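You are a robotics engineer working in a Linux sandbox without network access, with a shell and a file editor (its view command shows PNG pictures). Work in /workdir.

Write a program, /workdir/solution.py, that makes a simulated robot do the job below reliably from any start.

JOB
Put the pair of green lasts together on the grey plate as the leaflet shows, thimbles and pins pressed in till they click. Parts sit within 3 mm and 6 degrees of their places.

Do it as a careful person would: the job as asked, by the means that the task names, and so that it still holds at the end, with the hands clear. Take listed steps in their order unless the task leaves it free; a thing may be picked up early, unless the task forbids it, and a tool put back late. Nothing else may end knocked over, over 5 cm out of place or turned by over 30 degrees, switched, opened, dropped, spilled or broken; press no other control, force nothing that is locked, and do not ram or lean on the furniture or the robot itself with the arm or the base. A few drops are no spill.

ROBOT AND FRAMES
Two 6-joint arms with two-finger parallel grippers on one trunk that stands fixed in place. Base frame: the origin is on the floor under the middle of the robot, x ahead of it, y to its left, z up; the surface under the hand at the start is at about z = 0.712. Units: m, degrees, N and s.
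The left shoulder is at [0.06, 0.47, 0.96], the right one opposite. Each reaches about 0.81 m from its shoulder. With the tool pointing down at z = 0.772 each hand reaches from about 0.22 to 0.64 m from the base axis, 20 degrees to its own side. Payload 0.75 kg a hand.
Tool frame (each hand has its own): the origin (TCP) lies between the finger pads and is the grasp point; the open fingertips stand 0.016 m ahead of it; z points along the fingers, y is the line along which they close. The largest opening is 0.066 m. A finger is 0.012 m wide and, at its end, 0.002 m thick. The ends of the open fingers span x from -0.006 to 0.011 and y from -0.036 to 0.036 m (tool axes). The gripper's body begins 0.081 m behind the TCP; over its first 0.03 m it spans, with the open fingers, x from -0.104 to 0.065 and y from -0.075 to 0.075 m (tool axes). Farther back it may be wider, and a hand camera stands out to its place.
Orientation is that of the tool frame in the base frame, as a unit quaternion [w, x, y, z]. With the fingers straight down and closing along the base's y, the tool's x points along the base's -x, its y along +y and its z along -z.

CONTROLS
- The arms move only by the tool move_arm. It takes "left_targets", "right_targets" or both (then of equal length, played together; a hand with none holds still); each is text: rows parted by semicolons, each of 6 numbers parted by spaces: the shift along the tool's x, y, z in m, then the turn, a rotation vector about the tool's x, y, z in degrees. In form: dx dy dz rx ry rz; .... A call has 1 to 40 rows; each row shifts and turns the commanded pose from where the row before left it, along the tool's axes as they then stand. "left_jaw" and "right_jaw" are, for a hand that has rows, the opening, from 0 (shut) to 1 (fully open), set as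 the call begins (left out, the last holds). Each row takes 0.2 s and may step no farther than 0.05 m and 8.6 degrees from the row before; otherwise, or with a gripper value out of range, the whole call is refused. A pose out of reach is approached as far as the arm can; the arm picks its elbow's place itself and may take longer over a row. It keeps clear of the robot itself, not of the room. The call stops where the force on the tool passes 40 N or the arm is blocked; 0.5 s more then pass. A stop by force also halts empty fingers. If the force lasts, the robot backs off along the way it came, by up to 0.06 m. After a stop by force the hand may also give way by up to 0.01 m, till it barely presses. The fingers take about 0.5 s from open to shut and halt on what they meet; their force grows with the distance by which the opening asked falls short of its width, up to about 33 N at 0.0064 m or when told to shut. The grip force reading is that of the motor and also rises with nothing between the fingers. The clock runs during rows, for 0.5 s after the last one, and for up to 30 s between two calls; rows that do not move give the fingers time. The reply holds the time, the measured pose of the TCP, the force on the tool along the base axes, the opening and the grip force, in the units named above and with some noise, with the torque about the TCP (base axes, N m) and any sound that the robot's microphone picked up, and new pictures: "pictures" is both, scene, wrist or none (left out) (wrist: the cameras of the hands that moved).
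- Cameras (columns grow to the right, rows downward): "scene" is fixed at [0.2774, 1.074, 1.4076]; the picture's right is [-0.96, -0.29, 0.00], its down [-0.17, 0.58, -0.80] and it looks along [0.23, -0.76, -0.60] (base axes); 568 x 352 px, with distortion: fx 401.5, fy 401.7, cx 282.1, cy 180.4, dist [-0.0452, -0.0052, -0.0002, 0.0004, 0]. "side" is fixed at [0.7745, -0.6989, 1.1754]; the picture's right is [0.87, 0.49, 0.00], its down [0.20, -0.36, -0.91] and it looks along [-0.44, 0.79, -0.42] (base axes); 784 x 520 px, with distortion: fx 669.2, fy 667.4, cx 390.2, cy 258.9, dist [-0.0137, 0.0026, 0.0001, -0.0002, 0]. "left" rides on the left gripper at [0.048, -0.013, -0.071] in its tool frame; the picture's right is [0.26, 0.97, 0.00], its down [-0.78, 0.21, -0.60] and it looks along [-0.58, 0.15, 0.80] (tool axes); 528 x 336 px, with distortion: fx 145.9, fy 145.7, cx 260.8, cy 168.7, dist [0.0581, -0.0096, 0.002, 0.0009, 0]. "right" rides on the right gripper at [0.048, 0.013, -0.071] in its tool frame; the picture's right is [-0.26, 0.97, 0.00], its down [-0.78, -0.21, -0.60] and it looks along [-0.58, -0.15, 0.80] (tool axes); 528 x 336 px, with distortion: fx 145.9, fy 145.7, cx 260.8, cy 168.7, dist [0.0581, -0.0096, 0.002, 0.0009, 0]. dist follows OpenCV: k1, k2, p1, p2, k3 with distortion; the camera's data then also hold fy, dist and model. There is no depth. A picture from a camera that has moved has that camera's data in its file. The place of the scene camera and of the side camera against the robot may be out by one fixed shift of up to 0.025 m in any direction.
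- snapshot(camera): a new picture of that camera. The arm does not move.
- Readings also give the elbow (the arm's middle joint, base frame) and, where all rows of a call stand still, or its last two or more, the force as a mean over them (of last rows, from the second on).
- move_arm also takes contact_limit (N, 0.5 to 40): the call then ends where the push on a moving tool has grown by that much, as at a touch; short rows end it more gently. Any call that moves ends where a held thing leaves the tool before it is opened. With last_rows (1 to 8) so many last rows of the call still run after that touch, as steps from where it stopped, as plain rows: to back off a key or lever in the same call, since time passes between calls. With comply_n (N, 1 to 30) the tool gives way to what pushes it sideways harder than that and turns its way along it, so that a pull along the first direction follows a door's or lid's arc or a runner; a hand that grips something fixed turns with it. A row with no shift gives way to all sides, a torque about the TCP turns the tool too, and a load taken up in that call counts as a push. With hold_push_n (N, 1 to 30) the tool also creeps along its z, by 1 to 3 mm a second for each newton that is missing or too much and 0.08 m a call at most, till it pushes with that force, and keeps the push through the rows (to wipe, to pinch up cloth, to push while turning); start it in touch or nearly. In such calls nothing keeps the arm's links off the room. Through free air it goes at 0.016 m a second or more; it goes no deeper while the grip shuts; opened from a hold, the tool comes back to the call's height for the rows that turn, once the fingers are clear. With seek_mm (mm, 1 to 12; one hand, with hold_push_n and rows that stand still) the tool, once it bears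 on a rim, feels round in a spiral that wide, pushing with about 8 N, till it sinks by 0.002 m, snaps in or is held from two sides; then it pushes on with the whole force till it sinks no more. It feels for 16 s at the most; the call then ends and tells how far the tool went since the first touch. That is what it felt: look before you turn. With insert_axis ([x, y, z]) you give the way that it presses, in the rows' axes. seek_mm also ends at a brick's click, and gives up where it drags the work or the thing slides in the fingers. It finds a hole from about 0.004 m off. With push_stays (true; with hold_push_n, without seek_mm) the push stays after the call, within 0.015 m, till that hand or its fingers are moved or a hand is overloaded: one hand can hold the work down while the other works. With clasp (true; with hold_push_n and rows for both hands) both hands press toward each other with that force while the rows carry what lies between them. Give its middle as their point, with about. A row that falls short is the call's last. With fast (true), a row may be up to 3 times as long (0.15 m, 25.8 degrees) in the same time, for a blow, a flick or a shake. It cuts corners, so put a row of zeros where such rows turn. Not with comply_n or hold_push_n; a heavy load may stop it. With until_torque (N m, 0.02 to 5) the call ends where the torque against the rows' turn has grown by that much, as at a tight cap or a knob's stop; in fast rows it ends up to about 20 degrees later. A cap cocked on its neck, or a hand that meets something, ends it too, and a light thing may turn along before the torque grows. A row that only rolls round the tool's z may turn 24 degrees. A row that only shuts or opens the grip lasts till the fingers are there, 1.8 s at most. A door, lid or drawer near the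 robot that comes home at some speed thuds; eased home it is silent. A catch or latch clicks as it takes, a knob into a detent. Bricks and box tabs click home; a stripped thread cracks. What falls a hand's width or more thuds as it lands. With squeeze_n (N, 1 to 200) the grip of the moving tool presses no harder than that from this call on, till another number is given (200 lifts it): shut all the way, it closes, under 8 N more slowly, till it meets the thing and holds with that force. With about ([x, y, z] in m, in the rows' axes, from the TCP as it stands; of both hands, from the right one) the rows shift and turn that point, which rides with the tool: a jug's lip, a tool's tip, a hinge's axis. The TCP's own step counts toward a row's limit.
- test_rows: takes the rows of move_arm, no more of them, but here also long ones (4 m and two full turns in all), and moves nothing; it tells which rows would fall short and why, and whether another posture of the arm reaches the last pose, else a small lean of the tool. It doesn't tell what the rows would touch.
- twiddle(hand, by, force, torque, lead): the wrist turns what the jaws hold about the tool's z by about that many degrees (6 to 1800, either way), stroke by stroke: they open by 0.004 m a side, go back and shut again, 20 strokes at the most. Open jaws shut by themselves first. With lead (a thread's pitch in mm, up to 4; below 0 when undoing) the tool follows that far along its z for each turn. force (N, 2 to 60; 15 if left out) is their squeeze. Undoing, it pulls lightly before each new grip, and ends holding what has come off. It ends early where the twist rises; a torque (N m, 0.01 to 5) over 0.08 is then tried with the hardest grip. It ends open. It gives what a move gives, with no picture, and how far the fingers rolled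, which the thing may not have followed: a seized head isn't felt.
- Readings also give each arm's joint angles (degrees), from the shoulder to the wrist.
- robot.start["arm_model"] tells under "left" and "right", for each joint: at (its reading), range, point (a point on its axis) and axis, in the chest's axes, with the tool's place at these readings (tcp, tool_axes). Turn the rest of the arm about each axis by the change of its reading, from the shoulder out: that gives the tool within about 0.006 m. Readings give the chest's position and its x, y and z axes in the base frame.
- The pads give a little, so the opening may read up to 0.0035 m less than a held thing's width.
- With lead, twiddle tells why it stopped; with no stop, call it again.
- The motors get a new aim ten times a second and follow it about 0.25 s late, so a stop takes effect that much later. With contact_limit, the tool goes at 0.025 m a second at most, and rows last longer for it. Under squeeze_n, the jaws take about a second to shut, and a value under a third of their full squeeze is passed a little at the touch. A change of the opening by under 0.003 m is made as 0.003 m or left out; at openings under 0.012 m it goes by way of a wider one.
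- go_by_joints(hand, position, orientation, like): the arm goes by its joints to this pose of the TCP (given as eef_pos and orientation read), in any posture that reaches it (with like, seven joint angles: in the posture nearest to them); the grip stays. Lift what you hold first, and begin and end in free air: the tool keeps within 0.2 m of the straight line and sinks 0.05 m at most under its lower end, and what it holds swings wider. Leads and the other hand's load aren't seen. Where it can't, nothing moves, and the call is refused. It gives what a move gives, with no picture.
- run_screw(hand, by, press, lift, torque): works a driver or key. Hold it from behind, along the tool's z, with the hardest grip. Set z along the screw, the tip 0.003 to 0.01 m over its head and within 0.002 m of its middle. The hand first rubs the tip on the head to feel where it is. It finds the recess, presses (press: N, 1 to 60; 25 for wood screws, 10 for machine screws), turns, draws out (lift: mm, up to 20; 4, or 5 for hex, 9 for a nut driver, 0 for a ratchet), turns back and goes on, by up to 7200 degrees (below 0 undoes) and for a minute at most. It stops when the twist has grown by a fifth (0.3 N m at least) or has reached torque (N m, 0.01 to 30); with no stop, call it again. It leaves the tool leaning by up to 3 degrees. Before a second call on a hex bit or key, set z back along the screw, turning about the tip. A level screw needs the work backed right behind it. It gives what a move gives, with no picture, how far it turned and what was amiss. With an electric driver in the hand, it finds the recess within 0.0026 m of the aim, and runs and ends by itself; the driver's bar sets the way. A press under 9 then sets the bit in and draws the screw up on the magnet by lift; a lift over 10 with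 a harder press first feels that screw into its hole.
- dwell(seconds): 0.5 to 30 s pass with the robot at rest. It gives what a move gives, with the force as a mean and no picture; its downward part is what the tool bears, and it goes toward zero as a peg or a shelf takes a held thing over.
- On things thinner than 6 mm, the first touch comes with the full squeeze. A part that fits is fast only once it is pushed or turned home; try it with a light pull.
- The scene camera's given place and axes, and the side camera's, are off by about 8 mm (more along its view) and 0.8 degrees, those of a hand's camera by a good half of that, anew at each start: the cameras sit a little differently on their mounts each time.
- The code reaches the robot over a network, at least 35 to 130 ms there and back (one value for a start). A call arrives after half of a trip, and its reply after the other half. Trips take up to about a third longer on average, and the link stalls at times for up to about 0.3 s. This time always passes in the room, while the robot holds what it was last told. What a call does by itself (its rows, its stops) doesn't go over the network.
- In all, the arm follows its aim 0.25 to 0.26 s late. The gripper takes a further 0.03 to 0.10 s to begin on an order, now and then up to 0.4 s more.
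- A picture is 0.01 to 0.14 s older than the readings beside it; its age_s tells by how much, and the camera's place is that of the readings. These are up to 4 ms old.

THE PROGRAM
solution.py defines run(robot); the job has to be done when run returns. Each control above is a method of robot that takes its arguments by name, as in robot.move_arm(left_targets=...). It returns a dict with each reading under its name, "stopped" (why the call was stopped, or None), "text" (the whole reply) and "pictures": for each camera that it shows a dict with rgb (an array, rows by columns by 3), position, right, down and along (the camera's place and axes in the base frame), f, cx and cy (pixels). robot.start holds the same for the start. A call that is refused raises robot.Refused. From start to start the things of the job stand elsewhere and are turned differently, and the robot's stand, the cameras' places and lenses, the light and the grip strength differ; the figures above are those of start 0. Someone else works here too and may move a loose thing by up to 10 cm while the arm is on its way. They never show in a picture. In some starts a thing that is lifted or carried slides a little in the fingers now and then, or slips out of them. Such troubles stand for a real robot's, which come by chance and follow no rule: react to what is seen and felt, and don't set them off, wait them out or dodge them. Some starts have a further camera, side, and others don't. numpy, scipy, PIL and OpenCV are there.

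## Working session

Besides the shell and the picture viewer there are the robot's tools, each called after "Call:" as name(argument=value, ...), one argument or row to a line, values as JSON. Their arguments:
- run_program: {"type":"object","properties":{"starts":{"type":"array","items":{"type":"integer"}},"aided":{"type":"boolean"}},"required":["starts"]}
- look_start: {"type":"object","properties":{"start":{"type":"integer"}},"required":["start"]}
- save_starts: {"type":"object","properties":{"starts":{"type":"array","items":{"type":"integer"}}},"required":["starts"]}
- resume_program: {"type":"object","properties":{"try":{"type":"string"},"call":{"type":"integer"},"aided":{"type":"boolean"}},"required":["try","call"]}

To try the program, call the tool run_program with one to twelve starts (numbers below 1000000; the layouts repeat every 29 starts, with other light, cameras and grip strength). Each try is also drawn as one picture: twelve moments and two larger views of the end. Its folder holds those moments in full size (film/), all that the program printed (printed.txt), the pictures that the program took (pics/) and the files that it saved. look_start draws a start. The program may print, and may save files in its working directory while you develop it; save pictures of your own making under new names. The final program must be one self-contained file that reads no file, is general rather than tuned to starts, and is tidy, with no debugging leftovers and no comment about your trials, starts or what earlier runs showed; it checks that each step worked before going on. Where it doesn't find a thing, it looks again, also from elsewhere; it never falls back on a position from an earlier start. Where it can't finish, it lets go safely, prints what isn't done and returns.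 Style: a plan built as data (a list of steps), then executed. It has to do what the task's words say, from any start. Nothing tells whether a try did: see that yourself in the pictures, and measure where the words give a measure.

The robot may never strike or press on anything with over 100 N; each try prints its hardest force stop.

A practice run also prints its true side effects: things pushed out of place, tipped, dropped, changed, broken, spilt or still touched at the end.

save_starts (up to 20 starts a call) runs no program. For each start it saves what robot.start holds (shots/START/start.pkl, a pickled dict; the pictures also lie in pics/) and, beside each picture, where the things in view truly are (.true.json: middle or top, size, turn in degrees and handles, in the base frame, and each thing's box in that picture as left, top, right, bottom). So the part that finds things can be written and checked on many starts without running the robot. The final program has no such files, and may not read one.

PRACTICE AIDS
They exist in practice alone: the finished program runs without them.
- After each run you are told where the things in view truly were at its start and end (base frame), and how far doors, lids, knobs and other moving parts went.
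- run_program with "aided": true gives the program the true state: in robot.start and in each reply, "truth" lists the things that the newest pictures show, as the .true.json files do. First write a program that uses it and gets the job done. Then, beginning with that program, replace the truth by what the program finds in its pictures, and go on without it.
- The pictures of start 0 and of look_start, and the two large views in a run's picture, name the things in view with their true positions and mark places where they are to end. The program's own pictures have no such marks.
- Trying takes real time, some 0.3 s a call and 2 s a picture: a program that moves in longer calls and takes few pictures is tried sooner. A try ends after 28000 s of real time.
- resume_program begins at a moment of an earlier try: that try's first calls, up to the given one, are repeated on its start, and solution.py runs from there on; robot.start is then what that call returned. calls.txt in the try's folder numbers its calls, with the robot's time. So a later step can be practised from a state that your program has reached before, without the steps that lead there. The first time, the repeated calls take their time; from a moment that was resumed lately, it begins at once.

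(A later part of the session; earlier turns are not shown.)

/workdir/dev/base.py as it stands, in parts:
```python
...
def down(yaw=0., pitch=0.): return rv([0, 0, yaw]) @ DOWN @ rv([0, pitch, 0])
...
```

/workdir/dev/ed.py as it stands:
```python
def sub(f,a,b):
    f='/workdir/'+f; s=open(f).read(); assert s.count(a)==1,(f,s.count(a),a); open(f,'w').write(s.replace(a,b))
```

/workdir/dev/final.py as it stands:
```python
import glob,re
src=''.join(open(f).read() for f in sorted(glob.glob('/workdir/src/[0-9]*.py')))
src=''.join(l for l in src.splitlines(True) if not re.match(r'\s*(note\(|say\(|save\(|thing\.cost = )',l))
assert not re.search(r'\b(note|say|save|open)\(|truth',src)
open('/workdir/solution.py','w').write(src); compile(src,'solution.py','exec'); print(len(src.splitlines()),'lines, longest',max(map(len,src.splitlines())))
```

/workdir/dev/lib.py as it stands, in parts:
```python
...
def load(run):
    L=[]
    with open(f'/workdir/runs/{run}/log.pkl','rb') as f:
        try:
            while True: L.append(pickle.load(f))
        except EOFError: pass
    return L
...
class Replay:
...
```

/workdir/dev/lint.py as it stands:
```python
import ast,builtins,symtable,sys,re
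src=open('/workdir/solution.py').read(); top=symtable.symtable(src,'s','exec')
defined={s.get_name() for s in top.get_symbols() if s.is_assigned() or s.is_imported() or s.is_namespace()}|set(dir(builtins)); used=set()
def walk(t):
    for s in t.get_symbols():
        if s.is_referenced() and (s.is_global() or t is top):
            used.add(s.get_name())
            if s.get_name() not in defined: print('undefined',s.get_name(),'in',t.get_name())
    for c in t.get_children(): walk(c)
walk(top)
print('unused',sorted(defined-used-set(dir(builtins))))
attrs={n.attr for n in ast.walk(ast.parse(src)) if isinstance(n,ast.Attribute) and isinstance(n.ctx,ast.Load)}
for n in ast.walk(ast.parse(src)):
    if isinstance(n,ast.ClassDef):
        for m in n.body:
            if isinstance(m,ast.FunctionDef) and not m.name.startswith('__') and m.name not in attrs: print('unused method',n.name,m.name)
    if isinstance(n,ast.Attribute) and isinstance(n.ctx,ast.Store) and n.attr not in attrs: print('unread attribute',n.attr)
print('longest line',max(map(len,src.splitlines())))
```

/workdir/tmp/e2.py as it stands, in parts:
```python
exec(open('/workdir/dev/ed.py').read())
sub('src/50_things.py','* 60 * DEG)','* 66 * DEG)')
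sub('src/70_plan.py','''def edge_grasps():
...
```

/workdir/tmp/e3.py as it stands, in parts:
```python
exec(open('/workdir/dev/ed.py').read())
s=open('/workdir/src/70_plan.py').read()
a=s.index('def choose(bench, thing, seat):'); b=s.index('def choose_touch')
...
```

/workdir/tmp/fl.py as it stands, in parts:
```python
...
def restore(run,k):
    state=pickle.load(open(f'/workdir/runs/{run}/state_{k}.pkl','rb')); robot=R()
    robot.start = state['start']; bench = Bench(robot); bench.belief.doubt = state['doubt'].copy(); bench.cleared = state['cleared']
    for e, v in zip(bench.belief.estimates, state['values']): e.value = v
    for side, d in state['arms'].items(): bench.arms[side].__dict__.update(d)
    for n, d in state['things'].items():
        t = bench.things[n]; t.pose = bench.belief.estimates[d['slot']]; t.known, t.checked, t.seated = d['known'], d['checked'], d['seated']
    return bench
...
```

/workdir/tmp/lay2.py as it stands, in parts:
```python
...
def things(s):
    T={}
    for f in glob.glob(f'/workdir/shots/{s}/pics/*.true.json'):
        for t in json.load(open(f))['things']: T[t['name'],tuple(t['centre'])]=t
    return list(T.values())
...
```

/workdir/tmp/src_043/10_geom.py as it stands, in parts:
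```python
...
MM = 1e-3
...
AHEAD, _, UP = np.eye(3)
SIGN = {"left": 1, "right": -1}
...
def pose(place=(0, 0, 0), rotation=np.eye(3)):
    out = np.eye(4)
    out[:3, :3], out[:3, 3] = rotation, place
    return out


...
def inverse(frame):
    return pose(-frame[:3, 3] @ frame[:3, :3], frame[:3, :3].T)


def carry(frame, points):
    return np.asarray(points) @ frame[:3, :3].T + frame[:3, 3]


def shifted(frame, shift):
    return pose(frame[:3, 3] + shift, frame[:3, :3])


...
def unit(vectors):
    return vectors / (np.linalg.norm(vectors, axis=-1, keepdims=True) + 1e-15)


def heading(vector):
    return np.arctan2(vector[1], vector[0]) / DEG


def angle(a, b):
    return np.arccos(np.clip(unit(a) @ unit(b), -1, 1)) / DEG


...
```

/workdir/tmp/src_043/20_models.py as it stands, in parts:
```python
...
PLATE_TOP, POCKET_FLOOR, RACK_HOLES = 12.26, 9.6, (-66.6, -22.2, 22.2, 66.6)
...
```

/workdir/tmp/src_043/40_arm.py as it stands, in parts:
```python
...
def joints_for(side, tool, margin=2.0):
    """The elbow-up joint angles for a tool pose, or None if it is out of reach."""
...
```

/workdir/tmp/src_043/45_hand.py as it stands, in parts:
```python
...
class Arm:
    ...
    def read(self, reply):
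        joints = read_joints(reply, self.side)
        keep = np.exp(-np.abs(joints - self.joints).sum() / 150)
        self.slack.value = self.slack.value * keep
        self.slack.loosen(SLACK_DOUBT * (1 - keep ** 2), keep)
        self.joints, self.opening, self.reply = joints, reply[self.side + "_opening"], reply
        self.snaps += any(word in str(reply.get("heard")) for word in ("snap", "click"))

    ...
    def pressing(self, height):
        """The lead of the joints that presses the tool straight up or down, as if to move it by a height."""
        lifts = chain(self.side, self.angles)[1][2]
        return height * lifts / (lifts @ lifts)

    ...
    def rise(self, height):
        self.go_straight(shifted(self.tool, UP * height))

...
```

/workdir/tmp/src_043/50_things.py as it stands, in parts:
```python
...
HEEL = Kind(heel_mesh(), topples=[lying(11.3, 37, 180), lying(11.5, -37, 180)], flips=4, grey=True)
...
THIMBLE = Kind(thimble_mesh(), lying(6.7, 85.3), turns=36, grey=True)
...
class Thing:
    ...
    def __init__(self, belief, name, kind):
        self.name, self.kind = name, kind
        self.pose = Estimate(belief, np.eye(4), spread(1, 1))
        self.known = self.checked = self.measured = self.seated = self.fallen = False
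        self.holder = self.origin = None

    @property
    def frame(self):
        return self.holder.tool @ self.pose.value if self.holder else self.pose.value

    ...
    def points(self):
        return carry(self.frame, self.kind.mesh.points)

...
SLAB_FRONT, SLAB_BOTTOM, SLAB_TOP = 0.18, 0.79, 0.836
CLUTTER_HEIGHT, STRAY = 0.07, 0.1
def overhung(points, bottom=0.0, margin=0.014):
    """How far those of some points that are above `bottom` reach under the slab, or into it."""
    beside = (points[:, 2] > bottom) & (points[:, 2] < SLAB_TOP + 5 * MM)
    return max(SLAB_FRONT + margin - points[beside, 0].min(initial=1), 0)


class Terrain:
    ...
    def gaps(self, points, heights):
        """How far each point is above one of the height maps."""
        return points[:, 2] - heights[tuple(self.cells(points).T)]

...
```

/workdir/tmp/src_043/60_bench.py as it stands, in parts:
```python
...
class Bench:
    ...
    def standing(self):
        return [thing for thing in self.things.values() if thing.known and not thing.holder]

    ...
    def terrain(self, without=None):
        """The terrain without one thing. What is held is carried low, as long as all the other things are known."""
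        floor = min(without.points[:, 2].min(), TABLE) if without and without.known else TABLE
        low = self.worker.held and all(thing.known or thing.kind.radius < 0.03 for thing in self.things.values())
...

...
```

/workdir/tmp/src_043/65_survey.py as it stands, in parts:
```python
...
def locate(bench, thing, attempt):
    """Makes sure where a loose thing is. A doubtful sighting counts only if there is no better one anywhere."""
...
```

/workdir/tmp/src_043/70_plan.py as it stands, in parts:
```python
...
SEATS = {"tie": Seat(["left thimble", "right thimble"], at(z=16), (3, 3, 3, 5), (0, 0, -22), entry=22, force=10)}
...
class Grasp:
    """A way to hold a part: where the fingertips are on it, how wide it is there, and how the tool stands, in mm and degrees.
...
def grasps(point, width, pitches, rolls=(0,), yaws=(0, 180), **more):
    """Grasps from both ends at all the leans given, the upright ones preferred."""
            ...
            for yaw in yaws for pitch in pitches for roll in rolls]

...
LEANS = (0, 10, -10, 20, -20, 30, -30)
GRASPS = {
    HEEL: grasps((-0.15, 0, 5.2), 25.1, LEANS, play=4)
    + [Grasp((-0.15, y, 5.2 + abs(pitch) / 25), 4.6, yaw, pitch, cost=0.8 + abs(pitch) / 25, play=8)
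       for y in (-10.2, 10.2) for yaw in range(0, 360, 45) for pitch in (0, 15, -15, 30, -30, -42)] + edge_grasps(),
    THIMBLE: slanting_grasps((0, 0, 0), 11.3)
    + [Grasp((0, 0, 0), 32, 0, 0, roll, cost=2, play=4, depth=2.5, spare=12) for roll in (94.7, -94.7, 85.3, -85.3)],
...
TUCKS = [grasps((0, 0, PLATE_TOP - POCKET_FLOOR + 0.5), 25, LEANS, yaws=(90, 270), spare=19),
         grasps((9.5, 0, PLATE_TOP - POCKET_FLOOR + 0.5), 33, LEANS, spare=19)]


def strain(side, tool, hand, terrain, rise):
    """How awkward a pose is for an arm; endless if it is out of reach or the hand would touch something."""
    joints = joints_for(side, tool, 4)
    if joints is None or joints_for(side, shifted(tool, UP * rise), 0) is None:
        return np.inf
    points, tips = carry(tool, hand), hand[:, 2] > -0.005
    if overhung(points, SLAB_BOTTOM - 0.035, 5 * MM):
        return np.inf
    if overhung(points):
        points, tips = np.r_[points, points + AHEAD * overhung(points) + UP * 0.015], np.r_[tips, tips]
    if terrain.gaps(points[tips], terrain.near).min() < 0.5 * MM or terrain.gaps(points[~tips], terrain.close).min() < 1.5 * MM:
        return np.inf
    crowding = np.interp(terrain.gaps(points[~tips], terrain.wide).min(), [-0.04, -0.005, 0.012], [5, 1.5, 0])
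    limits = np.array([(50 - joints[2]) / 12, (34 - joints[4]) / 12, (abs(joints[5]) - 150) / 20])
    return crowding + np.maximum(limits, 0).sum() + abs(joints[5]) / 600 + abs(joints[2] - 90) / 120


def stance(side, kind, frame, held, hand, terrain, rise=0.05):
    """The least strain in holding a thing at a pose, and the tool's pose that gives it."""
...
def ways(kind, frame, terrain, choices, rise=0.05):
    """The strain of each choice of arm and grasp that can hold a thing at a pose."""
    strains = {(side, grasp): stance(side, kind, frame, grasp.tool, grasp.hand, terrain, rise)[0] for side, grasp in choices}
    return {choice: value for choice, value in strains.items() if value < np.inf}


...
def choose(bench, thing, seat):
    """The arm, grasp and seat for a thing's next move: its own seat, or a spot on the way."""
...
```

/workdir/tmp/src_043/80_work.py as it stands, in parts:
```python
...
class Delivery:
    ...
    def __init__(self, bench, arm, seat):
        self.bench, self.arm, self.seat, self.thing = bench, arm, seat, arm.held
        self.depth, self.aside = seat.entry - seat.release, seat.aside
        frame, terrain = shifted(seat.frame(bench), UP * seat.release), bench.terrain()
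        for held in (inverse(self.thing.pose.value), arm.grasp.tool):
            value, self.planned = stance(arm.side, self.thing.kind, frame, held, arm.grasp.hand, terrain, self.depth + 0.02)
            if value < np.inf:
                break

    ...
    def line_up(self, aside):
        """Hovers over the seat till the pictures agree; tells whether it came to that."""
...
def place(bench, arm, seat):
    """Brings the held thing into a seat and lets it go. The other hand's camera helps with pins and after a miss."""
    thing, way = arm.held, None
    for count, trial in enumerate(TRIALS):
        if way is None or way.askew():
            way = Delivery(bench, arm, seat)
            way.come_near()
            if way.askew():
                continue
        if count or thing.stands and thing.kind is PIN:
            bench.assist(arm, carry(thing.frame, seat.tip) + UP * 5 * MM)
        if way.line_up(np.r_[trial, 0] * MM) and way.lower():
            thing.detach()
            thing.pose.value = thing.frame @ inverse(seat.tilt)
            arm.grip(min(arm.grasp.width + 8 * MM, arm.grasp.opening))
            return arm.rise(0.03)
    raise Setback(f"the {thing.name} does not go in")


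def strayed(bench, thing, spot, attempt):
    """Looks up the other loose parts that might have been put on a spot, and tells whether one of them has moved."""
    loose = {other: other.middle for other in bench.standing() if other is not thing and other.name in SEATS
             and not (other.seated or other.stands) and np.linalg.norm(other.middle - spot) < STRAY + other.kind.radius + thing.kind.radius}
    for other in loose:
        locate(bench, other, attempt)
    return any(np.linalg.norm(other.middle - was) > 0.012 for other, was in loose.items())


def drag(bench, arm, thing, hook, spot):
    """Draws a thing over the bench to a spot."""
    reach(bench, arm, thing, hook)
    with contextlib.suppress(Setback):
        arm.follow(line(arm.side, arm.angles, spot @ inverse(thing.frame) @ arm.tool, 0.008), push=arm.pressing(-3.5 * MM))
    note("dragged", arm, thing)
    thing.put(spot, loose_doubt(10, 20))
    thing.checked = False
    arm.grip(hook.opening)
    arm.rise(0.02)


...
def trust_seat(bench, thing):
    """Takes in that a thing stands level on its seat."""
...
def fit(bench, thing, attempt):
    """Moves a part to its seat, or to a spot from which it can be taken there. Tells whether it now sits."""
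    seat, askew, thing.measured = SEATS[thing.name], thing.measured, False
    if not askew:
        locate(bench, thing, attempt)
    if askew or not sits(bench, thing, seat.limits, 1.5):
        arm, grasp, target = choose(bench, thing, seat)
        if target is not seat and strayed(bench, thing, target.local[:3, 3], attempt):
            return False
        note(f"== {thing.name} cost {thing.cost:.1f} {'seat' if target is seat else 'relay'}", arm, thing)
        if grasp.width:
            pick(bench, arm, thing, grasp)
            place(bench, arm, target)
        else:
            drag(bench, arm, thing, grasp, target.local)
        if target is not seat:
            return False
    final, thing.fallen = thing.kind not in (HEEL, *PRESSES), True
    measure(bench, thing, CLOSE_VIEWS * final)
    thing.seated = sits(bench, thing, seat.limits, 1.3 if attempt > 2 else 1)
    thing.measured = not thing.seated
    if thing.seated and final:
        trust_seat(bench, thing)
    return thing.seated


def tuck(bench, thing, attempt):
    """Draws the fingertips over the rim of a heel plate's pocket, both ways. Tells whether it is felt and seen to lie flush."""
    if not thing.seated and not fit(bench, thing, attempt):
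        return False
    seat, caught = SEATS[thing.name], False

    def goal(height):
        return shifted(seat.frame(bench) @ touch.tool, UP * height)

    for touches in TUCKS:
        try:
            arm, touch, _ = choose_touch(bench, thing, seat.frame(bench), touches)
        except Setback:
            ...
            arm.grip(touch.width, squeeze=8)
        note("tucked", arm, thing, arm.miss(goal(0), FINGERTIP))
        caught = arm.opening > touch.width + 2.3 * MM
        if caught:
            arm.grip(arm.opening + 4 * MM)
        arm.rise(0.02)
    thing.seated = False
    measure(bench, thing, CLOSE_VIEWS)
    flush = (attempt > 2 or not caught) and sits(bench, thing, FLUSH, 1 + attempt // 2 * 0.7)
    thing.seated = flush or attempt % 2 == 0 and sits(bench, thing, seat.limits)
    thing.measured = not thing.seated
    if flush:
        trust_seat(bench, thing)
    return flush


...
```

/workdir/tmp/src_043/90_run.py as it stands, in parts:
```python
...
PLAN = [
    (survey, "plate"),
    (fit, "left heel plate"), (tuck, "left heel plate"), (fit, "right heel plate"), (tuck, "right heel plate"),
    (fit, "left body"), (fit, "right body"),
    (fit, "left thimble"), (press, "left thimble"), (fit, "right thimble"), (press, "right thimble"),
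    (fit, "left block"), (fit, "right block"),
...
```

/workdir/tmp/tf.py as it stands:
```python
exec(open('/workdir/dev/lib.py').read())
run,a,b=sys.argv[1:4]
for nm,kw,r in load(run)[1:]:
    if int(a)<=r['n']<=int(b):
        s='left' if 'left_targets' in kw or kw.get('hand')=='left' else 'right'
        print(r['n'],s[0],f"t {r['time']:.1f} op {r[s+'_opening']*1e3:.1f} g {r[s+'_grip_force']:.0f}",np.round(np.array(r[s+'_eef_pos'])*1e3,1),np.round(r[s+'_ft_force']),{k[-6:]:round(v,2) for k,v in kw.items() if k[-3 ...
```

```bash
cd /workdir; cat > tmp/c1.py <<'E'
__name__='x'
exec(open('/workdir/tmp/fl.py').read())
b=restore('044_start217',9); t=b.things['right thimble']; print(t.frame[:3,3],heading(t.frame[:,2]))
t.pose.value=shifted(t.frame,np.array([.4173,-.2499,.7187])-t.middle)
arm,g,seat=choose(b,t,SEATS[t.name]); ter=b.terrain(without=t)
print(t.cost,g.width,g.cost)
for (s,g),v in ways(THIMBLE,t.frame,ter,list(itertools.product(SIGN,GRASPS[THIMBLE]))).items():
    tool=stance(s,THIMBLE,t.frame,g.tool,g.hand,ter)[1]
    print(s,g.width,g.cost,round(v,1),round(angle(-tool[:3,2],UP)),[None if j is None else j[3:].round().tolist() for j in (joints_for(s,shifted(tool,UP*h),0) for h in (0,.03,.05))])
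b=restore('044_start222',2); t=b.things['left heel plate']
for n in ('left heel plate','right heel plate'):
  for yaws in ((90,270),(80,100,260,280),(70,110,250,290)):
    G=grasps((0, 0, PLATE_TOP - POCKET_FLOOR + 0.5), 25, LEANS, yaws=yaws, spare=19)
    print(n,yaws,[(s,round(g.cost,1),round(v,1)) for (s,g),v in ways(HEEL,SEATS[n].frame(b),b.terrain(without=t),list(itertools.product(SIGN,G)),0.04).items()])
E
python3 tmp/c1.py; grep -B5 -A6 "44 N" runs/044_start222/notes.txt | cut -c1-150
```

```text
[ 0.42 -0.25  0.72] -21.783869231495334
3.597200286143667 0.032 2
right 0.011300000000000001 3.0 0.8 22 [[-34.0, 42.0, -90.0], [-32.0, 46.0, -93.0], [-30.0, 48.0, -95.0]]
right 0.011300000000000001 4.5 3.7 21 [[-6.0, 69.0, -117.0], [-6.0, 72.0, -118.0], [-6.0, 75.0, -118.0]]
right 0.011300000000000001 4.5 0.2 21 [[-15.0, 62.0, -109.0], [-15.0, 66.0, -110.0], [-15.0, 68.0, -111.0]]
right 0.011300000000000001 4.5 0.7 22 [[-34.0, 42.0, -90.0], [-31.0, 46.0, -93.0], [-30.0, 48.0, -95.0]]
right 0.011300000000000001 4.5 1.2 36 [[-58.0, 44.0, -63.0], [-54.0, 46.0, -68.0], [-52.0, 48.0, -71.0]]
right 0.011300000000000001 4.5 3.7 21 [[-6.0, 70.0, 62.0], [-6.0, 73.0, 62.0], [-6.0, 75.0, 61.0]]
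right 0.011300000000000001 4.5 2.6 18 [[-26.0, 44.0, 81.0], [-24.0, 48.0, 78.0], [-23.0, 50.0, 77.0]]
right 0.011300000000000001 4.5 1.1 36 [[-57.0, 44.0, 115.0], [-54.0, 46.0, 111.0], [-52.0, 48.0, 108.0]]
right 0.032 2 0.2 20 [[-11.0, 66.0, -24.0], [-11.0, 69.0, -24.0], [-10.0, 71.0, -25.0]]
right 0.032 2 0.8 30 [[-14.0, 78.0, 159.0], [-14.0, 81.0, 158.0], [-14.0, 83.0, 158.0]]
left heel plate (90, 270) []
left heel plate (80, 100, 260, 280) []
left heel plate (70, 110, 250, 290) []
right heel plate (90, 270) []
right heel plate (80, 100, 260, 280) []
right heel plate (70, 110, 250, 290) []
saved 12 690
     inspect right block mark 0.76 at [ 202. -166.  712.]
 697 == right block cost 3.1 relay r op 65.9 F [3 4 0]  T [ 212 -161  727] y17 t0 est [ 209.5 -165.8  727.3] y16 t0
 713 at grasp       r op 0.0 F [ 3  2 15] d -0.1 -0.7 -0.4 | -0.4 -0.3 0.3  T [ 212 -161  727] y17 t0 est [ 208.8 -165.7  727.4] y16 t0
 714 dragged        r op 0.0 F [-7 -6  9]  T [ 285 -119  727] y17 t0 est [ 208.8 -165.7  727.4] y16 t0
 716 ** heard None stopped stopped in row 2 (right hand): the force on the tool passed its limit at 44 N (the readings are from after the stop); the c
!!!! the right arm was stopped: stopped in row 2 (right hand): the force on the tool passed its limit at 44 N (the readings are from after the stop); 
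     inspect right block mark 0.78 at [ 276. -120.  712.]
 723 == right block cost 0.6 seat r op 65.9 F [1 0 2]  T [ 286 -115  727] y18 t0 est [ 283.5 -119.7  727.4] y17 t0
 736 at grasp       r op 57.0 F [-3 -1 19] d 0.3 -0.9 0.2 | -0.1 0.2 0.3  T [ 286 -115  727] y18 t0 est [ 283.4 -119.4  727.3] y18 t0
 737 eased          r op 57.0 F [-2 -1  6]  T [ 286 -115  727] y18 t0 est [ 283.4 -119.4  727.3] y18 t0
 742 lifted         r op 44.8 F [ 3  4 -4] d -0.4 -0.1 -0.6 | 0.4 0.2 -0.1  T [ 287 -114  747] y18 t0 est [ 283.9 -118.9  746.9] y18 t0
 748 hover          r op 44.8 F [-3 -9  1] d -4.0 -1.3 -0.9 | -0.1 0.1 0.2  T [317  30 786] y1 t0 est [315.7  26.8 785.8] y1 t1
```

```bash
cd /workdir; python3 tmp/tf.py 044_start222 712 718; sed -n 60,100p src/40_arm.py; cat > tmp/c2.py <<'E'
__name__='x'
exec(open('/workdir/tmp/fl.py').read())
import traceback
def note(*a): pass
def say(*a): print(*a)
run=sys.argv[1]; k=int(sys.argv[2])
b=restore(run,k); robot=Replay(run); st=pickle.load(open(f'/workdir/runs/{run}/state_{k}.pkl','rb')); robot.n=st['n']; b.worker=b.arms[st['worker']]
for a in b.arms.values(): a.robot=robot
act,name=PLAN[k]
try: act(b,b.things[name],0)
except Setback:
    traceback.print_exc(limit=-6); tb=sys.exc_info()[2]
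    while tb.tb_next: tb=tb.tb_next
    print({k:v for k,v in tb.tb_frame.f_locals.items() if isinstance(v,np.ndarray) and v.size<17})
E
python3 tmp/c2.py 044_start217 9 2>&1 | grep -v '\^\^\|~~'
```

```text
712 r t 1396.4 op 0.0 g 18 [ 203.5 -166.1  752.9] [ 6.  2. 19.]   
713 r t 1397.3 op 0.0 g 18 [ 203.5 -166.   752.9] [ 3.  2. 15.]   
714 r t 1400.5 op 0.0 g 19 [ 276.4 -123.2  753. ] [-7. -6.  9.]   
715 r t 1406.5 op 4.3 g 0 [ 277.4 -122.7  753.7] [-6. -5. 12.] {'eeze_n': 200, 'ht_jaw': 0.83}  
716 r t 1407.5 op 10.0 g 0 [ 278.5 -122.4  755.8] [-1. -2.  0.]   stopped in row 2 (ri
717 r t 1408.9 op 20.0 g 0 [ 278.4 -122.3  755.8] [-2. -2. -1.] {'eeze_n': 200, 'ht_jaw': 0.3}  
718 r t 1416.2 op 20.0 g 0 [ 272.2 -356.5 1006. ] [5. 2. 3.]   
    effect, damping = levers(side, angles, point), np.full(6, 0.15 * MM)
    damping[list(still)] = 1
    for _ in range(3):
        change = np.linalg.solve(effect.T @ effect + np.diag(damping ** 2), effect.T @ (miss * MISS_WEIGHTS))
        damping[np.where(change > 0, angles + change > SAFE_HIGH, angles + change < SAFE_LOW)] = 1
    return change


def line(side, angles, tool, stride):
    """Joint angles along a straight line to a pose; at the end of a joint's range the tool's turn gives way."""
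    start, end = (frame @ pose(FINGERTIP) for frame in (chain(side, angles)[0], tool))
    whole, path = step_to(start, end), []
    for share in np.linspace(0, 1, int(np.linalg.norm(whole * [1, 1, 1, 0.1, 0.1, 0.1]) / stride) + 2)[1:]:
        for _ in range(4):
            miss = step_to(chain(side, angles)[0] @ pose(FINGERTIP), nudged(start, whole * share))
            change = resolve(side, angles, miss, FINGERTIP)
            angles = angles + change / max(np.abs(change).max() / 4, 1)
        path.append(angles)
    return path


def read_joints(reply, side):
    """Joint angles in one sense for both arms, sharpened by the finer reading of the tool's pose."""
    joints = np.delete(reply[side + "_joint angles"], 2) * np.where([1, 0, 0, 1, 0, 1], -SIGN[side], 1)
    tool, jacobian, _ = chain(side, joints)
    weights = 1 / np.r_[[0.1 * MM] * 3, [0.04 * DEG] * 3]
    misfit = step_to(tool, read_tool(reply, side)) * weights
    return joints + np.linalg.lstsq(np.r_[jacobian * weights[:, None], np.eye(6) / 0.03], np.r_[misfit, np.zeros(6)], rcond=None)[0]


def read_tool(reply, side):
    w, *vector = reply[side + "_orientation"]
    return pose(reply[side + "_eef_pos"], turn(unit(np.array(vector)) * 2 * np.arctan2(np.linalg.norm(vector), w)))


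def read_camera(picture):
    left, _, right = np.linalg.svd(np.array([picture["right"], picture["down"], picture["along"]]).T)
    return pose(picture["position"], left @ right)
Traceback (most recent call last):
  File "/workdir/src/80_work.py", line 71, in take
    reach(bench, arm, thing, grasp)
  File "/workdir/src/80_work.py", line 54, in reach
    bench.travel(arm, goal(0.03), grasp.opening, descend=False)
  File "/workdir/src/60_bench.py", line 94, in travel
    self.drive(arm, tool, opening, descend)
  File "/workdir/src/60_bench.py", line 78, in drive
    up, across, down = route(arm, tool, bulk, self.terrain())
  File "/workdir/src/60_bench.py", line 13, in route
    require(end is not None, f"the {arm.side} arm cannot reach a pose")
  File "/workdir/src/45_hand.py", line 60, in require
    raise Setback(complaint)
x.Setback: the right arm cannot reach a pose
     inspect right thimble mark 0.69 at [ 417. -249.  719.]
     inspect right block mark 0.78 at [ 344. -217.  712.]
{}
```

```bash
cd /workdir; cat > tmp/e4.py <<'E'
exec(open('/workdir/dev/ed.py').read())
s=open('/workdir/src/80_work.py').read()
a=s.index('def strayed('); b=s.index('def drag(')
s=s[:a]+'''def check_around(bench, thing, spot, attempt):
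    """Looks up the other loose parts that may have strayed to a spot where a thing is to be set down."""
    for other in bench.standing():
        loose = other is not thing and other.name in SEATS and not other.seated and not other.stands
        if loose and np.linalg.norm(other.middle - spot[:3, 3]) < STRAY + other.kind.radius + thing.kind.radius:
            locate(bench, other, attempt)


'''+s[b:]
open('/workdir/src/80_work.py','w').write(s)
sub('src/80_work.py','''        if target is not seat and strayed(bench, thing, target.local[:3, 3], attempt):
            return False
''','''        if target is not seat:
            check_around(bench, thing, target.local, attempt)
            arm, grasp, target = choose(bench, thing, seat)
''')
sub('src/80_work.py','''push=arm.pressing(-3.5 * MM))
''','''push=arm.pressing(-3.5 * MM))
        arm.rise(5 * MM)
''')
sub('src/70_plan.py','''def strain(side, tool, hand, terrain, rise):
    """How awkward a pose is for an arm; endless if it is out of reach or the hand would touch something."""''','''def strain(side, tool, hand, terrain, rise):
    """How awkward a pose is for an arm: endless if it is out of reach, and over BLOCKED if the hand would touch something."""''')
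sub('src/70_plan.py','''    if terrain.gaps(points[tips], terrain.near).min() < 0.5 * MM or terrain.gaps(points[~tips], terrain.close).min() < 1.5 * MM:
        return np.inf
''','''    clashes = (terrain.gaps(points[tips], terrain.near) < 0.5 * MM).sum() + (terrain.gaps(points[~tips], terrain.close) < 1.5 * MM).sum()
    if clashes:
        return BLOCKED + clashes
''')
sub('src/70_plan.py','''for choice, value in strains.items() if value < np.inf}''','''for choice, value in strains.items() if value < BLOCKED}''')
sub('src/70_plan.py','''33, LEANS, spare=19)]
''','''33, LEANS, spare=19)]
BLOCKED = 100
''')
sub('src/80_work.py','''            if value < np.inf:''','''            if value < BLOCKED:''')
E
python3 tmp/e4.py; cat > tmp/c1.py <<'E'
__name__='x'
exec(open('/workdir/tmp/fl.py').read())
b=restore('044_start222',2); t=b.things['left heel plate']; ter=b.terrain(without=t)
for n,side in (('left heel plate','left'),('right heel plate','left'),('right heel plate','right')):
  for yaw in (90,70,110,270,250,290):
    r=[]
    for pitch in (-30,-15,0,15,30):
        g=Grasp((0, 0, PLATE_TOP - POCKET_FLOOR + 0.5), 25, yaw,pitch, spare=19); tool=SEATS[n].frame(b)@g.tool; p=carry(tool,g.hand)
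        r.append(f"{'k' if joints_for(side,tool,4) is None else ' '}{overhung(p,SLAB_BOTTOM-0.035,5*MM)/MM:3.0f} {strain(side,tool,g.hand,ter,0.04):4.0f}")
    print(n[0],side[0],yaw,' | '.join(r))
E
python3 tmp/c1.py; for d in runs/04[34]_*; do echo -n "${d: -3}:$(grep -c ' tuck  ' $d/notes.txt) "; done
```

```text
l l 90    7  inf |    7  inf |    7  inf |    7  inf | k  7  inf
l l 70   33  inf |   23  inf |   12  inf |    3  inf |    0  130
l l 110 k  0  inf | k  6  inf | k 14  inf | k 21  inf | k 30  inf
l l 270 k  7  inf |    7  inf |    7  inf |    7  inf |    7  inf
l l 250    0  125 |    6  inf |   14  inf |   21  inf |   31  inf
l l 290 k 32  inf | k 23  inf |   12  inf |    4  inf |    0  129
r l 90 k  8  inf |    8  inf |    8  inf |    8  inf | k  7  inf
r l 70   34  inf |   24  inf |   13  inf |    4  inf |    0  129
r l 110 k  0  inf | k  7  inf | k 15  inf | k 22  inf | k 31  inf
r l 270 k  8  inf |    8  inf |    8  inf |    8  inf | k  8  inf
r l 250    0  123 |    7  inf |   15  inf |   22  inf |   32  inf
r l 290 k 33  inf |   24  inf |   13  inf |    5  inf | k  0  inf
r r 90 k  8  inf |    8  inf |    8  inf | k  8  inf | k  7  inf
r r 70 k 34  inf |   24  inf |   13  inf | k  4  inf | k  0  inf
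r r 110    0  133 |    7  inf |   15  inf |   22  inf | k 31  inf
r r 270 k  8  inf |    8  inf |    8  inf |    8  inf | k  8  inf
r r 250 k  0  inf | k  7  inf | k 15  inf | k 22  inf | k 32  inf
r r 290 k 33  inf |   24  inf |   13  inf |    5  inf |    0  132
200:6 201:4 202:4 203:4 204:6 205:4 206:4 207:4 208:8 209:4 210:8 211:4 212:4 213:6 214:6 215:4 216:8 217:4 218:4 219:6 220:6 221:4 222:5 223:6 
```

```bash
cd /workdir; cat > tmp/e5.py <<'E'
exec(open('/workdir/dev/ed.py').read())
sub('src/50_things.py','''        self.holder = self.origin = None
''','''        self.holder, self.origin, self.nudge = None, None, np.zeros(2)
''')
sub('src/80_work.py','''way.line_up(np.r_[trial, 0] * MM)''','''way.line_up(np.r_[trial + thing.nudge, 0] * MM)''')
sub('src/80_work.py','''FLUSH, 1 + attempt // 2 * 0.7)''','''FLUSH, 1 + attempt // 2 * 0.23)''')
sub('src/80_work.py','''    if flush:
        trust_seat(bench, thing)
''','''    thing.nudge = 0.7 * unit((inverse(seat.frame(bench)) @ thing.frame)[:2, 2])
    if flush:
        trust_seat(bench, thing)
''')
sub('src/80_work.py','''    """Draws the fingertips over the rim of a heel plate's pocket, both ways. Tells whether it is felt and seen to lie flush."""''','''    """Draws the fingertips over the rim of a heel plate's pocket, both ways. Tells whether it is felt and seen to lie flush.

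    If it stays on the rim, it is set in anew, a little toward its lower side.
    """''')
E
python3 tmp/e5.py; grep -h "measured \[. . .\]" runs/04[34]_*/notes.txt | grep -E "T \[ ?[0-9]+ +-?[0-9]+ +7(28|29|30)\]" | sed -E 's/.* d (\S+) (\S+) (\S+) \| (\S+) (\S+) (\S+) +T .* (7[23].)\] y\S+ t(\S+) est.*/\7 \8 \1 \2 \3 \4 \5 \6/' | awk '{f=($1==728&&$2<2)?"flush":"rim"; a=sqrt($3^2+$4^2)/2.2; b=-$5/0.45; c=sqrt($6^2+$7^2)/3.6; d=($8<0?-$8:$8)/4.5; m=a; if(b>m)m=b; if(c>m)m=c; if(d>m)m=d; printf "%s %.2f\n",f,m}' | sort | awk '{s[$1]=s[$1]" "$2} END{for(k in s)print k,s[k]}'; python3 dev/mks.py 044_start217:9:2 044_start222:12:1 044_start222:1:2; python3 dev/build.py dev/rec.py dev/note.py dev/state.py dev/m1.py
```

```text
rim  0.82 0.85 1.31 1.31 1.33 1.33 1.33 1.34 1.41 1.56 1.56 2.00
flush  0.10 0.14 0.20 0.20 0.25 0.25 0.30 0.31 0.32 0.32 0.33 0.34 0.34 0.36 0.36 0.37 0.38 0.42 0.42 0.42 0.45 0.45 0.46 0.46 0.47 0.49 0.50 0.52 0.53 0.55 0.55 0.56 0.58 0.63 0.63 0.64 0.64 0.65 0.65 0.66 0.67 0.67 0.67 0.69 0.70 0.79 0.89 0.96 0.97 1.11 1.33 1.56
044_start217 call 404
044_start222 call 690
044_start222 call 86
2276 lines
```

Call:
resume_program(
  try="044_start217",
  call=404,
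  aided=true,
)

```text
start 217: the program ran to its end; ended at 973 s after 103 calls; force stops 0; side effects: none; picture: runs/045_start217/film.png
truly, at the start (base frame, m): heel plate middle [0.289, 0.282, 0.718], turned -31.0 degrees; left last body middle [0.413, 0.198, 0.744], turned -8.0 degrees; left instep block middle [0.281, 0.182, 0.727], turned 94.0 degrees; heel plate middle [0.438, -0.411, 0.718], turned 153.0 degrees; right last body middle [0.405, -0.137, 0.744], turned 5.0 degrees; right instep block middle [0.354, -0.212, 0.727], turned 0.0 degrees; pair tie middle [0.388, 0.314, 0.734], turned 11.0 degrees; steel thimble middle [0.419, -0.242, 0.719], turned -120.0 degrees; brass pin middle [0.382, -0.275, 0.745], turned -90.0 degrees; steel thimble middle [0.511, -0.222, 0.719], turned 138.0 degrees; brass pin middle [0.426, -0.275, 0.745], turned -90.0 degrees; tie rest middle [0.388, 0.314, 0.723], turned 11.0 degrees; pin rack middle [0.404, -0.275, 0.723], turned -90.0 degrees; right shoe last middle [0.635, 0.181, 0.749], turned 3.0 degrees; right shoe last middle [0.357, 0.403, 0.748], turned -2.0 degrees; heel strap middle [0.306, 0.404, 0.765], turned to 0.0 degrees (shut 0.0, open 150.0)
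truly, at the end (base frame, m): heel plate middle [0.353, 0.062, 0.728], turned 0.0 degrees; left last body middle [0.404, 0.061, 0.756], turned 0.0 degrees; left instep block middle [0.281, 0.182, 0.727], turned 94.0 degrees; heel plate middle [0.353, -0.023, 0.728], turned -1.0 degrees; right last body middle [0.403, -0.023, 0.756], turned -1.0 degrees; right instep block middle [0.354, -0.212, 0.727], turned 0.0 degrees; pair tie middle [0.388, 0.314, 0.734], turned 11.0 degrees; steel thimble middle [0.363, -0.023, 0.774], turned -86.0 degrees; brass pin middle [0.382, -0.275, 0.745], turned -90.0 degrees; steel thimble middle [0.363, 0.062, 0.774], turned -67.0 degrees; brass pin middle [0.426, -0.275, 0.745], turned -90.0 degrees; heel strap middle [0.306, 0.404, 0.765], turned to 0.0 degrees (shut 0.0, open 150.0); heel strap middle [0.306, 0.485, 0.765], turned to 0.0 degrees (shut 0.0, open 150.0); right shoe last middle [0.357, 0.403, 0.748], turned -2.0 degrees; right lasted sandal middle [0.357, 0.401, 0.747], turned -2.0 degrees; left shoe last middle [0.357, 0.484, 0.748], turned 0.0 degrees
truly, parts that move: heel strap turns from 0 (shut) to 150 (open) degrees: 0 at the start, 0 to 0 on the way, 0 at the end; heel strap turns from 0 (shut) to 150 (open) degrees: 0 at the start, 0 to 0 on the way, 0 at the end; heel strap turns from 0 (shut) to 150 (open) degrees: 0 at the start, 0 to 0 on the way, 0 at the end
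Not done: []
```

Call:
resume_program(
  try="044_start222",
  call=690,
  aided=true,
)

```text
start 222: the program ran to its end; ended at 1511 s after 89 calls; force stops 0; side effects: none; picture: runs/046_start222/film.png
truly, at the start (base frame, m): heel plate middle [0.372, 0.283, 0.718], turned -16.0 degrees; left last body middle [0.259, 0.213, 0.743], turned 180.0 degrees; left instep block middle [0.266, 0.294, 0.727], turned 4.0 degrees; heel plate middle [0.213, -0.294, 0.718], turned -66.0 degrees; right last body middle [0.323, -0.075, 0.744], turned -2.0 degrees; right instep block middle [0.212, -0.161, 0.727], turned 17.0 degrees; pair tie middle [0.271, 0.381, 0.734], turned 1.0 degrees; steel thimble middle [0.349, -0.323, 0.719], turned 113.0 degrees; brass pin middle [0.282, -0.225, 0.745], turned -90.0 degrees; steel thimble middle [0.378, -0.27, 0.719], turned -158.0 degrees; brass pin middle [0.326, -0.225, 0.745], turned -90.0 degrees; pairing plate middle [0.304, 0.07, 0.727], turned -90.0 degrees; sandal upper middle [0.54, -0.02, 0.723], its own corners [[0.488, -0.107, 0.719], [0.615, -0.069, 0.719], [0.615, 0.029, 0.719], [0.473, 0.067, 0.719]], 100% lying open; right shoe last middle [0.536, 0.231, 0.749], turned 3.0 degrees; pin rack middle [0.304, -0.225, 0.723], turned -90.0 degrees; tie rest middle [0.271, 0.381, 0.723], turned 1.0 degrees
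truly, at the end (base frame, m): heel plate middle [0.252, 0.112, 0.729], turned 0.0 degrees; left last body middle [0.302, 0.111, 0.757], turned -1.0 degrees; left instep block middle [0.312, 0.112, 0.772], turned -1.0 degrees; heel plate middle [0.254, 0.027, 0.728], turned 0.0 degrees; right last body middle [0.304, 0.029, 0.756], turned 2.0 degrees; right instep block middle [0.313, 0.028, 0.771], turned 2.0 degrees; pair tie middle [0.271, 0.381, 0.734], turned 1.0 degrees; steel thimble middle [0.264, 0.027, 0.774], turned -73.0 degrees; brass pin middle [0.282, -0.225, 0.745], turned -90.0 degrees; steel thimble middle [0.262, 0.113, 0.776], turned -57.0 degrees; brass pin middle [0.326, -0.225, 0.745], turned -90.0 degrees; heel strap middle [0.206, 0.454, 0.765], turned to 0.0 degrees (shut 0.0, open 150.0); right shoe last middle [0.257, 0.453, 0.748], turned -2.0 degrees; tie rest middle [0.271, 0.381, 0.723], turned 1.0 degrees; right lasted sandal middle [0.257, 0.451, 0.747], turned -2.0 degrees; heel strap middle [0.206, 0.535, 0.765], turned to 0.0 degrees (shut 0.0, open 150.0)
truly, parts that move: heel strap turns from 0 (shut) to 150 (open) degrees: 0 at the start, 0 to 0 on the way, 0 at the end; heel strap turns from 0 (shut) to 150 (open) degrees: 0 at the start, 0 to 0 on the way, 0 at the end; heel strap turns from 0 (shut) to 150 (open) degrees: 0 at the start, 0 to 0 on the way, 0 at the end
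Not done: []
```

Call:
resume_program(
  try="044_start222",
  call=86,
  aided=true,
)

```text
start 222: the program ran to its end; ended at 386 s after 65 calls; force stops 0; side effects: none; picture: runs/047_start222/film.png
truly, at the start (base frame, m): heel plate middle [0.372, 0.283, 0.718], turned -16.0 degrees; left last body middle [0.259, 0.213, 0.743], turned 180.0 degrees; left instep block middle [0.266, 0.294, 0.727], turned 4.0 degrees; heel plate middle [0.213, -0.294, 0.718], turned -66.0 degrees; right last body middle [0.323, -0.075, 0.744], turned -2.0 degrees; right instep block middle [0.212, -0.161, 0.727], turned 17.0 degrees; pair tie middle [0.271, 0.381, 0.734], turned 1.0 degrees; steel thimble middle [0.349, -0.323, 0.719], turned 113.0 degrees; brass pin middle [0.282, -0.225, 0.745], turned -90.0 degrees; steel thimble middle [0.378, -0.27, 0.719], turned -158.0 degrees; brass pin middle [0.326, -0.225, 0.745], turned -90.0 degrees; pairing plate middle [0.304, 0.07, 0.727], turned -90.0 degrees; sandal upper middle [0.54, -0.02, 0.723], its own corners [[0.488, -0.107, 0.719], [0.615, -0.069, 0.719], [0.615, 0.029, 0.719], [0.473, 0.067, 0.719]], 100% lying open; right shoe last middle [0.536, 0.231, 0.749], turned 3.0 degrees; pin rack middle [0.304, -0.225, 0.723], turned -90.0 degrees; tie rest middle [0.271, 0.381, 0.723], turned 1.0 degrees
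truly, at the end (base frame, m): heel plate middle [0.253, 0.112, 0.728], turned 2.0 degrees; left last body middle [0.259, 0.213, 0.743], turned 180.0 degrees; left instep block middle [0.266, 0.294, 0.727], turned 4.0 degrees; heel plate middle [0.213, -0.294, 0.718], turned -66.0 degrees; right last body middle [0.323, -0.075, 0.744], turned -2.0 degrees; right instep block middle [0.212, -0.161, 0.727], turned 17.0 degrees; pair tie middle [0.271, 0.381, 0.734], turned 1.0 degrees; steel thimble middle [0.349, -0.323, 0.719], turned 113.0 degrees; brass pin middle [0.282, -0.225, 0.745], turned -90.0 degrees; steel thimble middle [0.378, -0.27, 0.719], turned -158.0 degrees; brass pin middle [0.326, -0.225, 0.745], turned -90.0 degrees; heel strap middle [0.206, 0.454, 0.765], turned to 0.0 degrees (shut 0.0, open 150.0); right shoe last middle [0.257, 0.453, 0.748], turned -2.0 degrees; tie rest middle [0.271, 0.381, 0.723], turned 1.0 degrees; right lasted sandal middle [0.257, 0.451, 0.747], turned -2.0 degrees; heel strap middle [0.206, 0.535, 0.765], turned to 0.0 degrees (shut 0.0, open 150.0)
truly, parts that move: heel strap turns from 0 (shut) to 150 (open) degrees: 0 at the start, 0 to 0 on the way, 0 at the end; heel strap turns from 0 (shut) to 150 (open) degrees: 0 at the start, 0 to 0 on the way, 0 at the end; heel strap turns from 0 (shut) to 150 (open) degrees: 0 at the start, 0 to 0 on the way, 0 at the end
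Not done: []
```

```bash
cd /workdir; for d in runs/04[567]_*; do echo == $d; cut -c1-150 $d/notes.txt | grep -v "hover\|inspect" | sed -E 's/ est .*//' | head -24; done
```

```text
== runs/045_start217
 416 == right thimble cost 5.1 relay r op 65.7 F [1 0 3]  T [ 419 -242  719] y-120 t86
 428 at grasp       r op 22.1 F [3 2 1] d 0.3 -0.8 -0.0 | -0.6 -0.3 -0.2  T [ 419 -242  719] y-120 t86
 433 lifted         r op 9.6 F [ 5  4 -4] d 0.1 -0.0 0.2 | 0.0 0.1 -0.1  T [ 419 -239  740] y-130 t85
 445 down           r op 9.6 F [1 1 4] d -0.1 -0.6 0.4 | 0.0 -0.1 -0.1  T [ 362 -136  719] y-160 t85
 453 == right thimble cost 0.5 seat r op 66.0 F [0 0 2]  T [ 362 -136  719] y-158 t86
 467 at grasp       r op 22.4 F [1 1 2] d -1.9 -0.9 0.9 | -0.2 0.0 0.1  T [ 362 -136  719] y-158 t86
 472 lifted         r op 9.6 F [ 5  4 -5] d -0.8 0.1 -0.1 | -0.0 0.3 -0.0  T [ 365 -135  741] y-161 t86
 488 down           r op 9.6 F [-4 -4  3] d -0.2 -1.1 1.0 | 0.3 -0.5 -0.2  T [363 -22 794] y-72 t1
 491 measured [1]   r op 19.8 F [ 6  4 -4] d 0.2 -1.1 -0.3 | -1.7 0.5 -0.0  T [363 -23 775] y-86 t0
saved 10 491
 496 press          r op 7.3 F [2 3 3] d 0.3 0.6 -3.0 | 0.1 -0.1 0.2  T [363 -23 775] y-86 t0
 502 ** heard snap stopped None
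 503 pressed 1      r op 7.6 F [-1  2 15] d 0.5 0.1 0.5 | -0.1 -0.2 0.1  T [362 -22 774] y-86 t1
saved 11 504
== runs/046_start222
 697 == right block cost 3.1 relay r op 65.9 F [2 4 0]  T [ 212 -161  727] y17 t0
 714 at grasp       r op 0.0 F [ 1 -1 14] d -0.6 -1.5 -0.0 | -0.4 -0.1 0.4  T [ 214 -161  727] y17 t0
 716 dragged        r op 0.0 F [ 3  6 -4]  T [ 285 -118  727] y17 t0
 723 == right block cost 0.6 seat r op 65.9 F [1 0 2]  T [ 285 -118  727] y17 t0
 736 at grasp       r op 57.8 F [-10 -10  17] d 0.1 -0.3 0.3 | -0.0 -0.1 0.6  T [ 285 -118  727] y17 t0
 737 eased          r op 57.5 F [-1 -3  7]  T [ 285 -118  727] y17 t0
 742 lifted         r op 44.8 F [ 3  5 -6] d -0.6 -0.4 -0.4 | 0.7 -0.4 0.2  T [ 286 -119  747] y17 t0
 768 down           r op 44.8 F [ 0 -5  6] d 0.3 1.6 1.4 | 0.2 -0.2 0.2  T [313  28 772] y2 t2
 776 measured [1 1 1] r op 65.6 F [-4 -6  0] d -0.7 0.7 0.1 | -0.3 0.7 2.0  T [313  28 771] y2 t0
saved 13 776
== runs/047_start222
  92 == left heel plate cost 0.6 seat l op 65.9 F [0 0 2]  T [372 283 718] y-16 t0
 103 at grasp       l op 38.9 F [-2  2  2] d 0.5 0.1 0.1 | -0.2 -0.2 -0.3  T [372 283 718] y-16 t0
 108 lifted         l op 23.5 F [ 4 -3 -4] d -1.5 0.6 0.2 | 0.0 0.3 -0.7  T [372 281 740] y-16 t0
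 125 down           l op 23.5 F [1 0 8] d -0.9 0.5 0.2 | 0.2 0.1 -0.1  T [253 111 729] y0 t3
 128 measured [1]   l op 33.5 F [ 3 -4 -4] d -0.6 2.0 0.5 | 2.0 -1.1 0.4  T [253 110 729] y0 t3
saved 2 128
 140 tuck           l op 50.5 F [-5  5 17] d 0.4 0.5 0.2 | 0.1 0.1 0.2  T [253 110 729] y0 t3
 141 tucked         l op 34.3 F [-4  4 11] d 0.2 1.3 0.1 | 0.3 0.0 -0.1  T [253 112 728] y2 t0
 148 measured [1 1 1] l op 65.9 F [ 1 -1  2] d 0.4 0.6 0.7 | 0.1 -0.7 -2.2  T [253 112 728] y2 t0
saved 3 148
```

```bash
cd /workdir && python3 dev/final.py && python3 dev/lint.py; wc solution.py; grep -nE "note\(|say\(|save\(|thing\.cost|pickle|open\(" solution.py; awk 'length>120' solution.py | wc -l
```

```text
2178 lines, longest 149
unused ['_', 'block_hooks', 'opening', 'run', 'top']
longest line 149
  2178  13537 107522 solution.py
72
```

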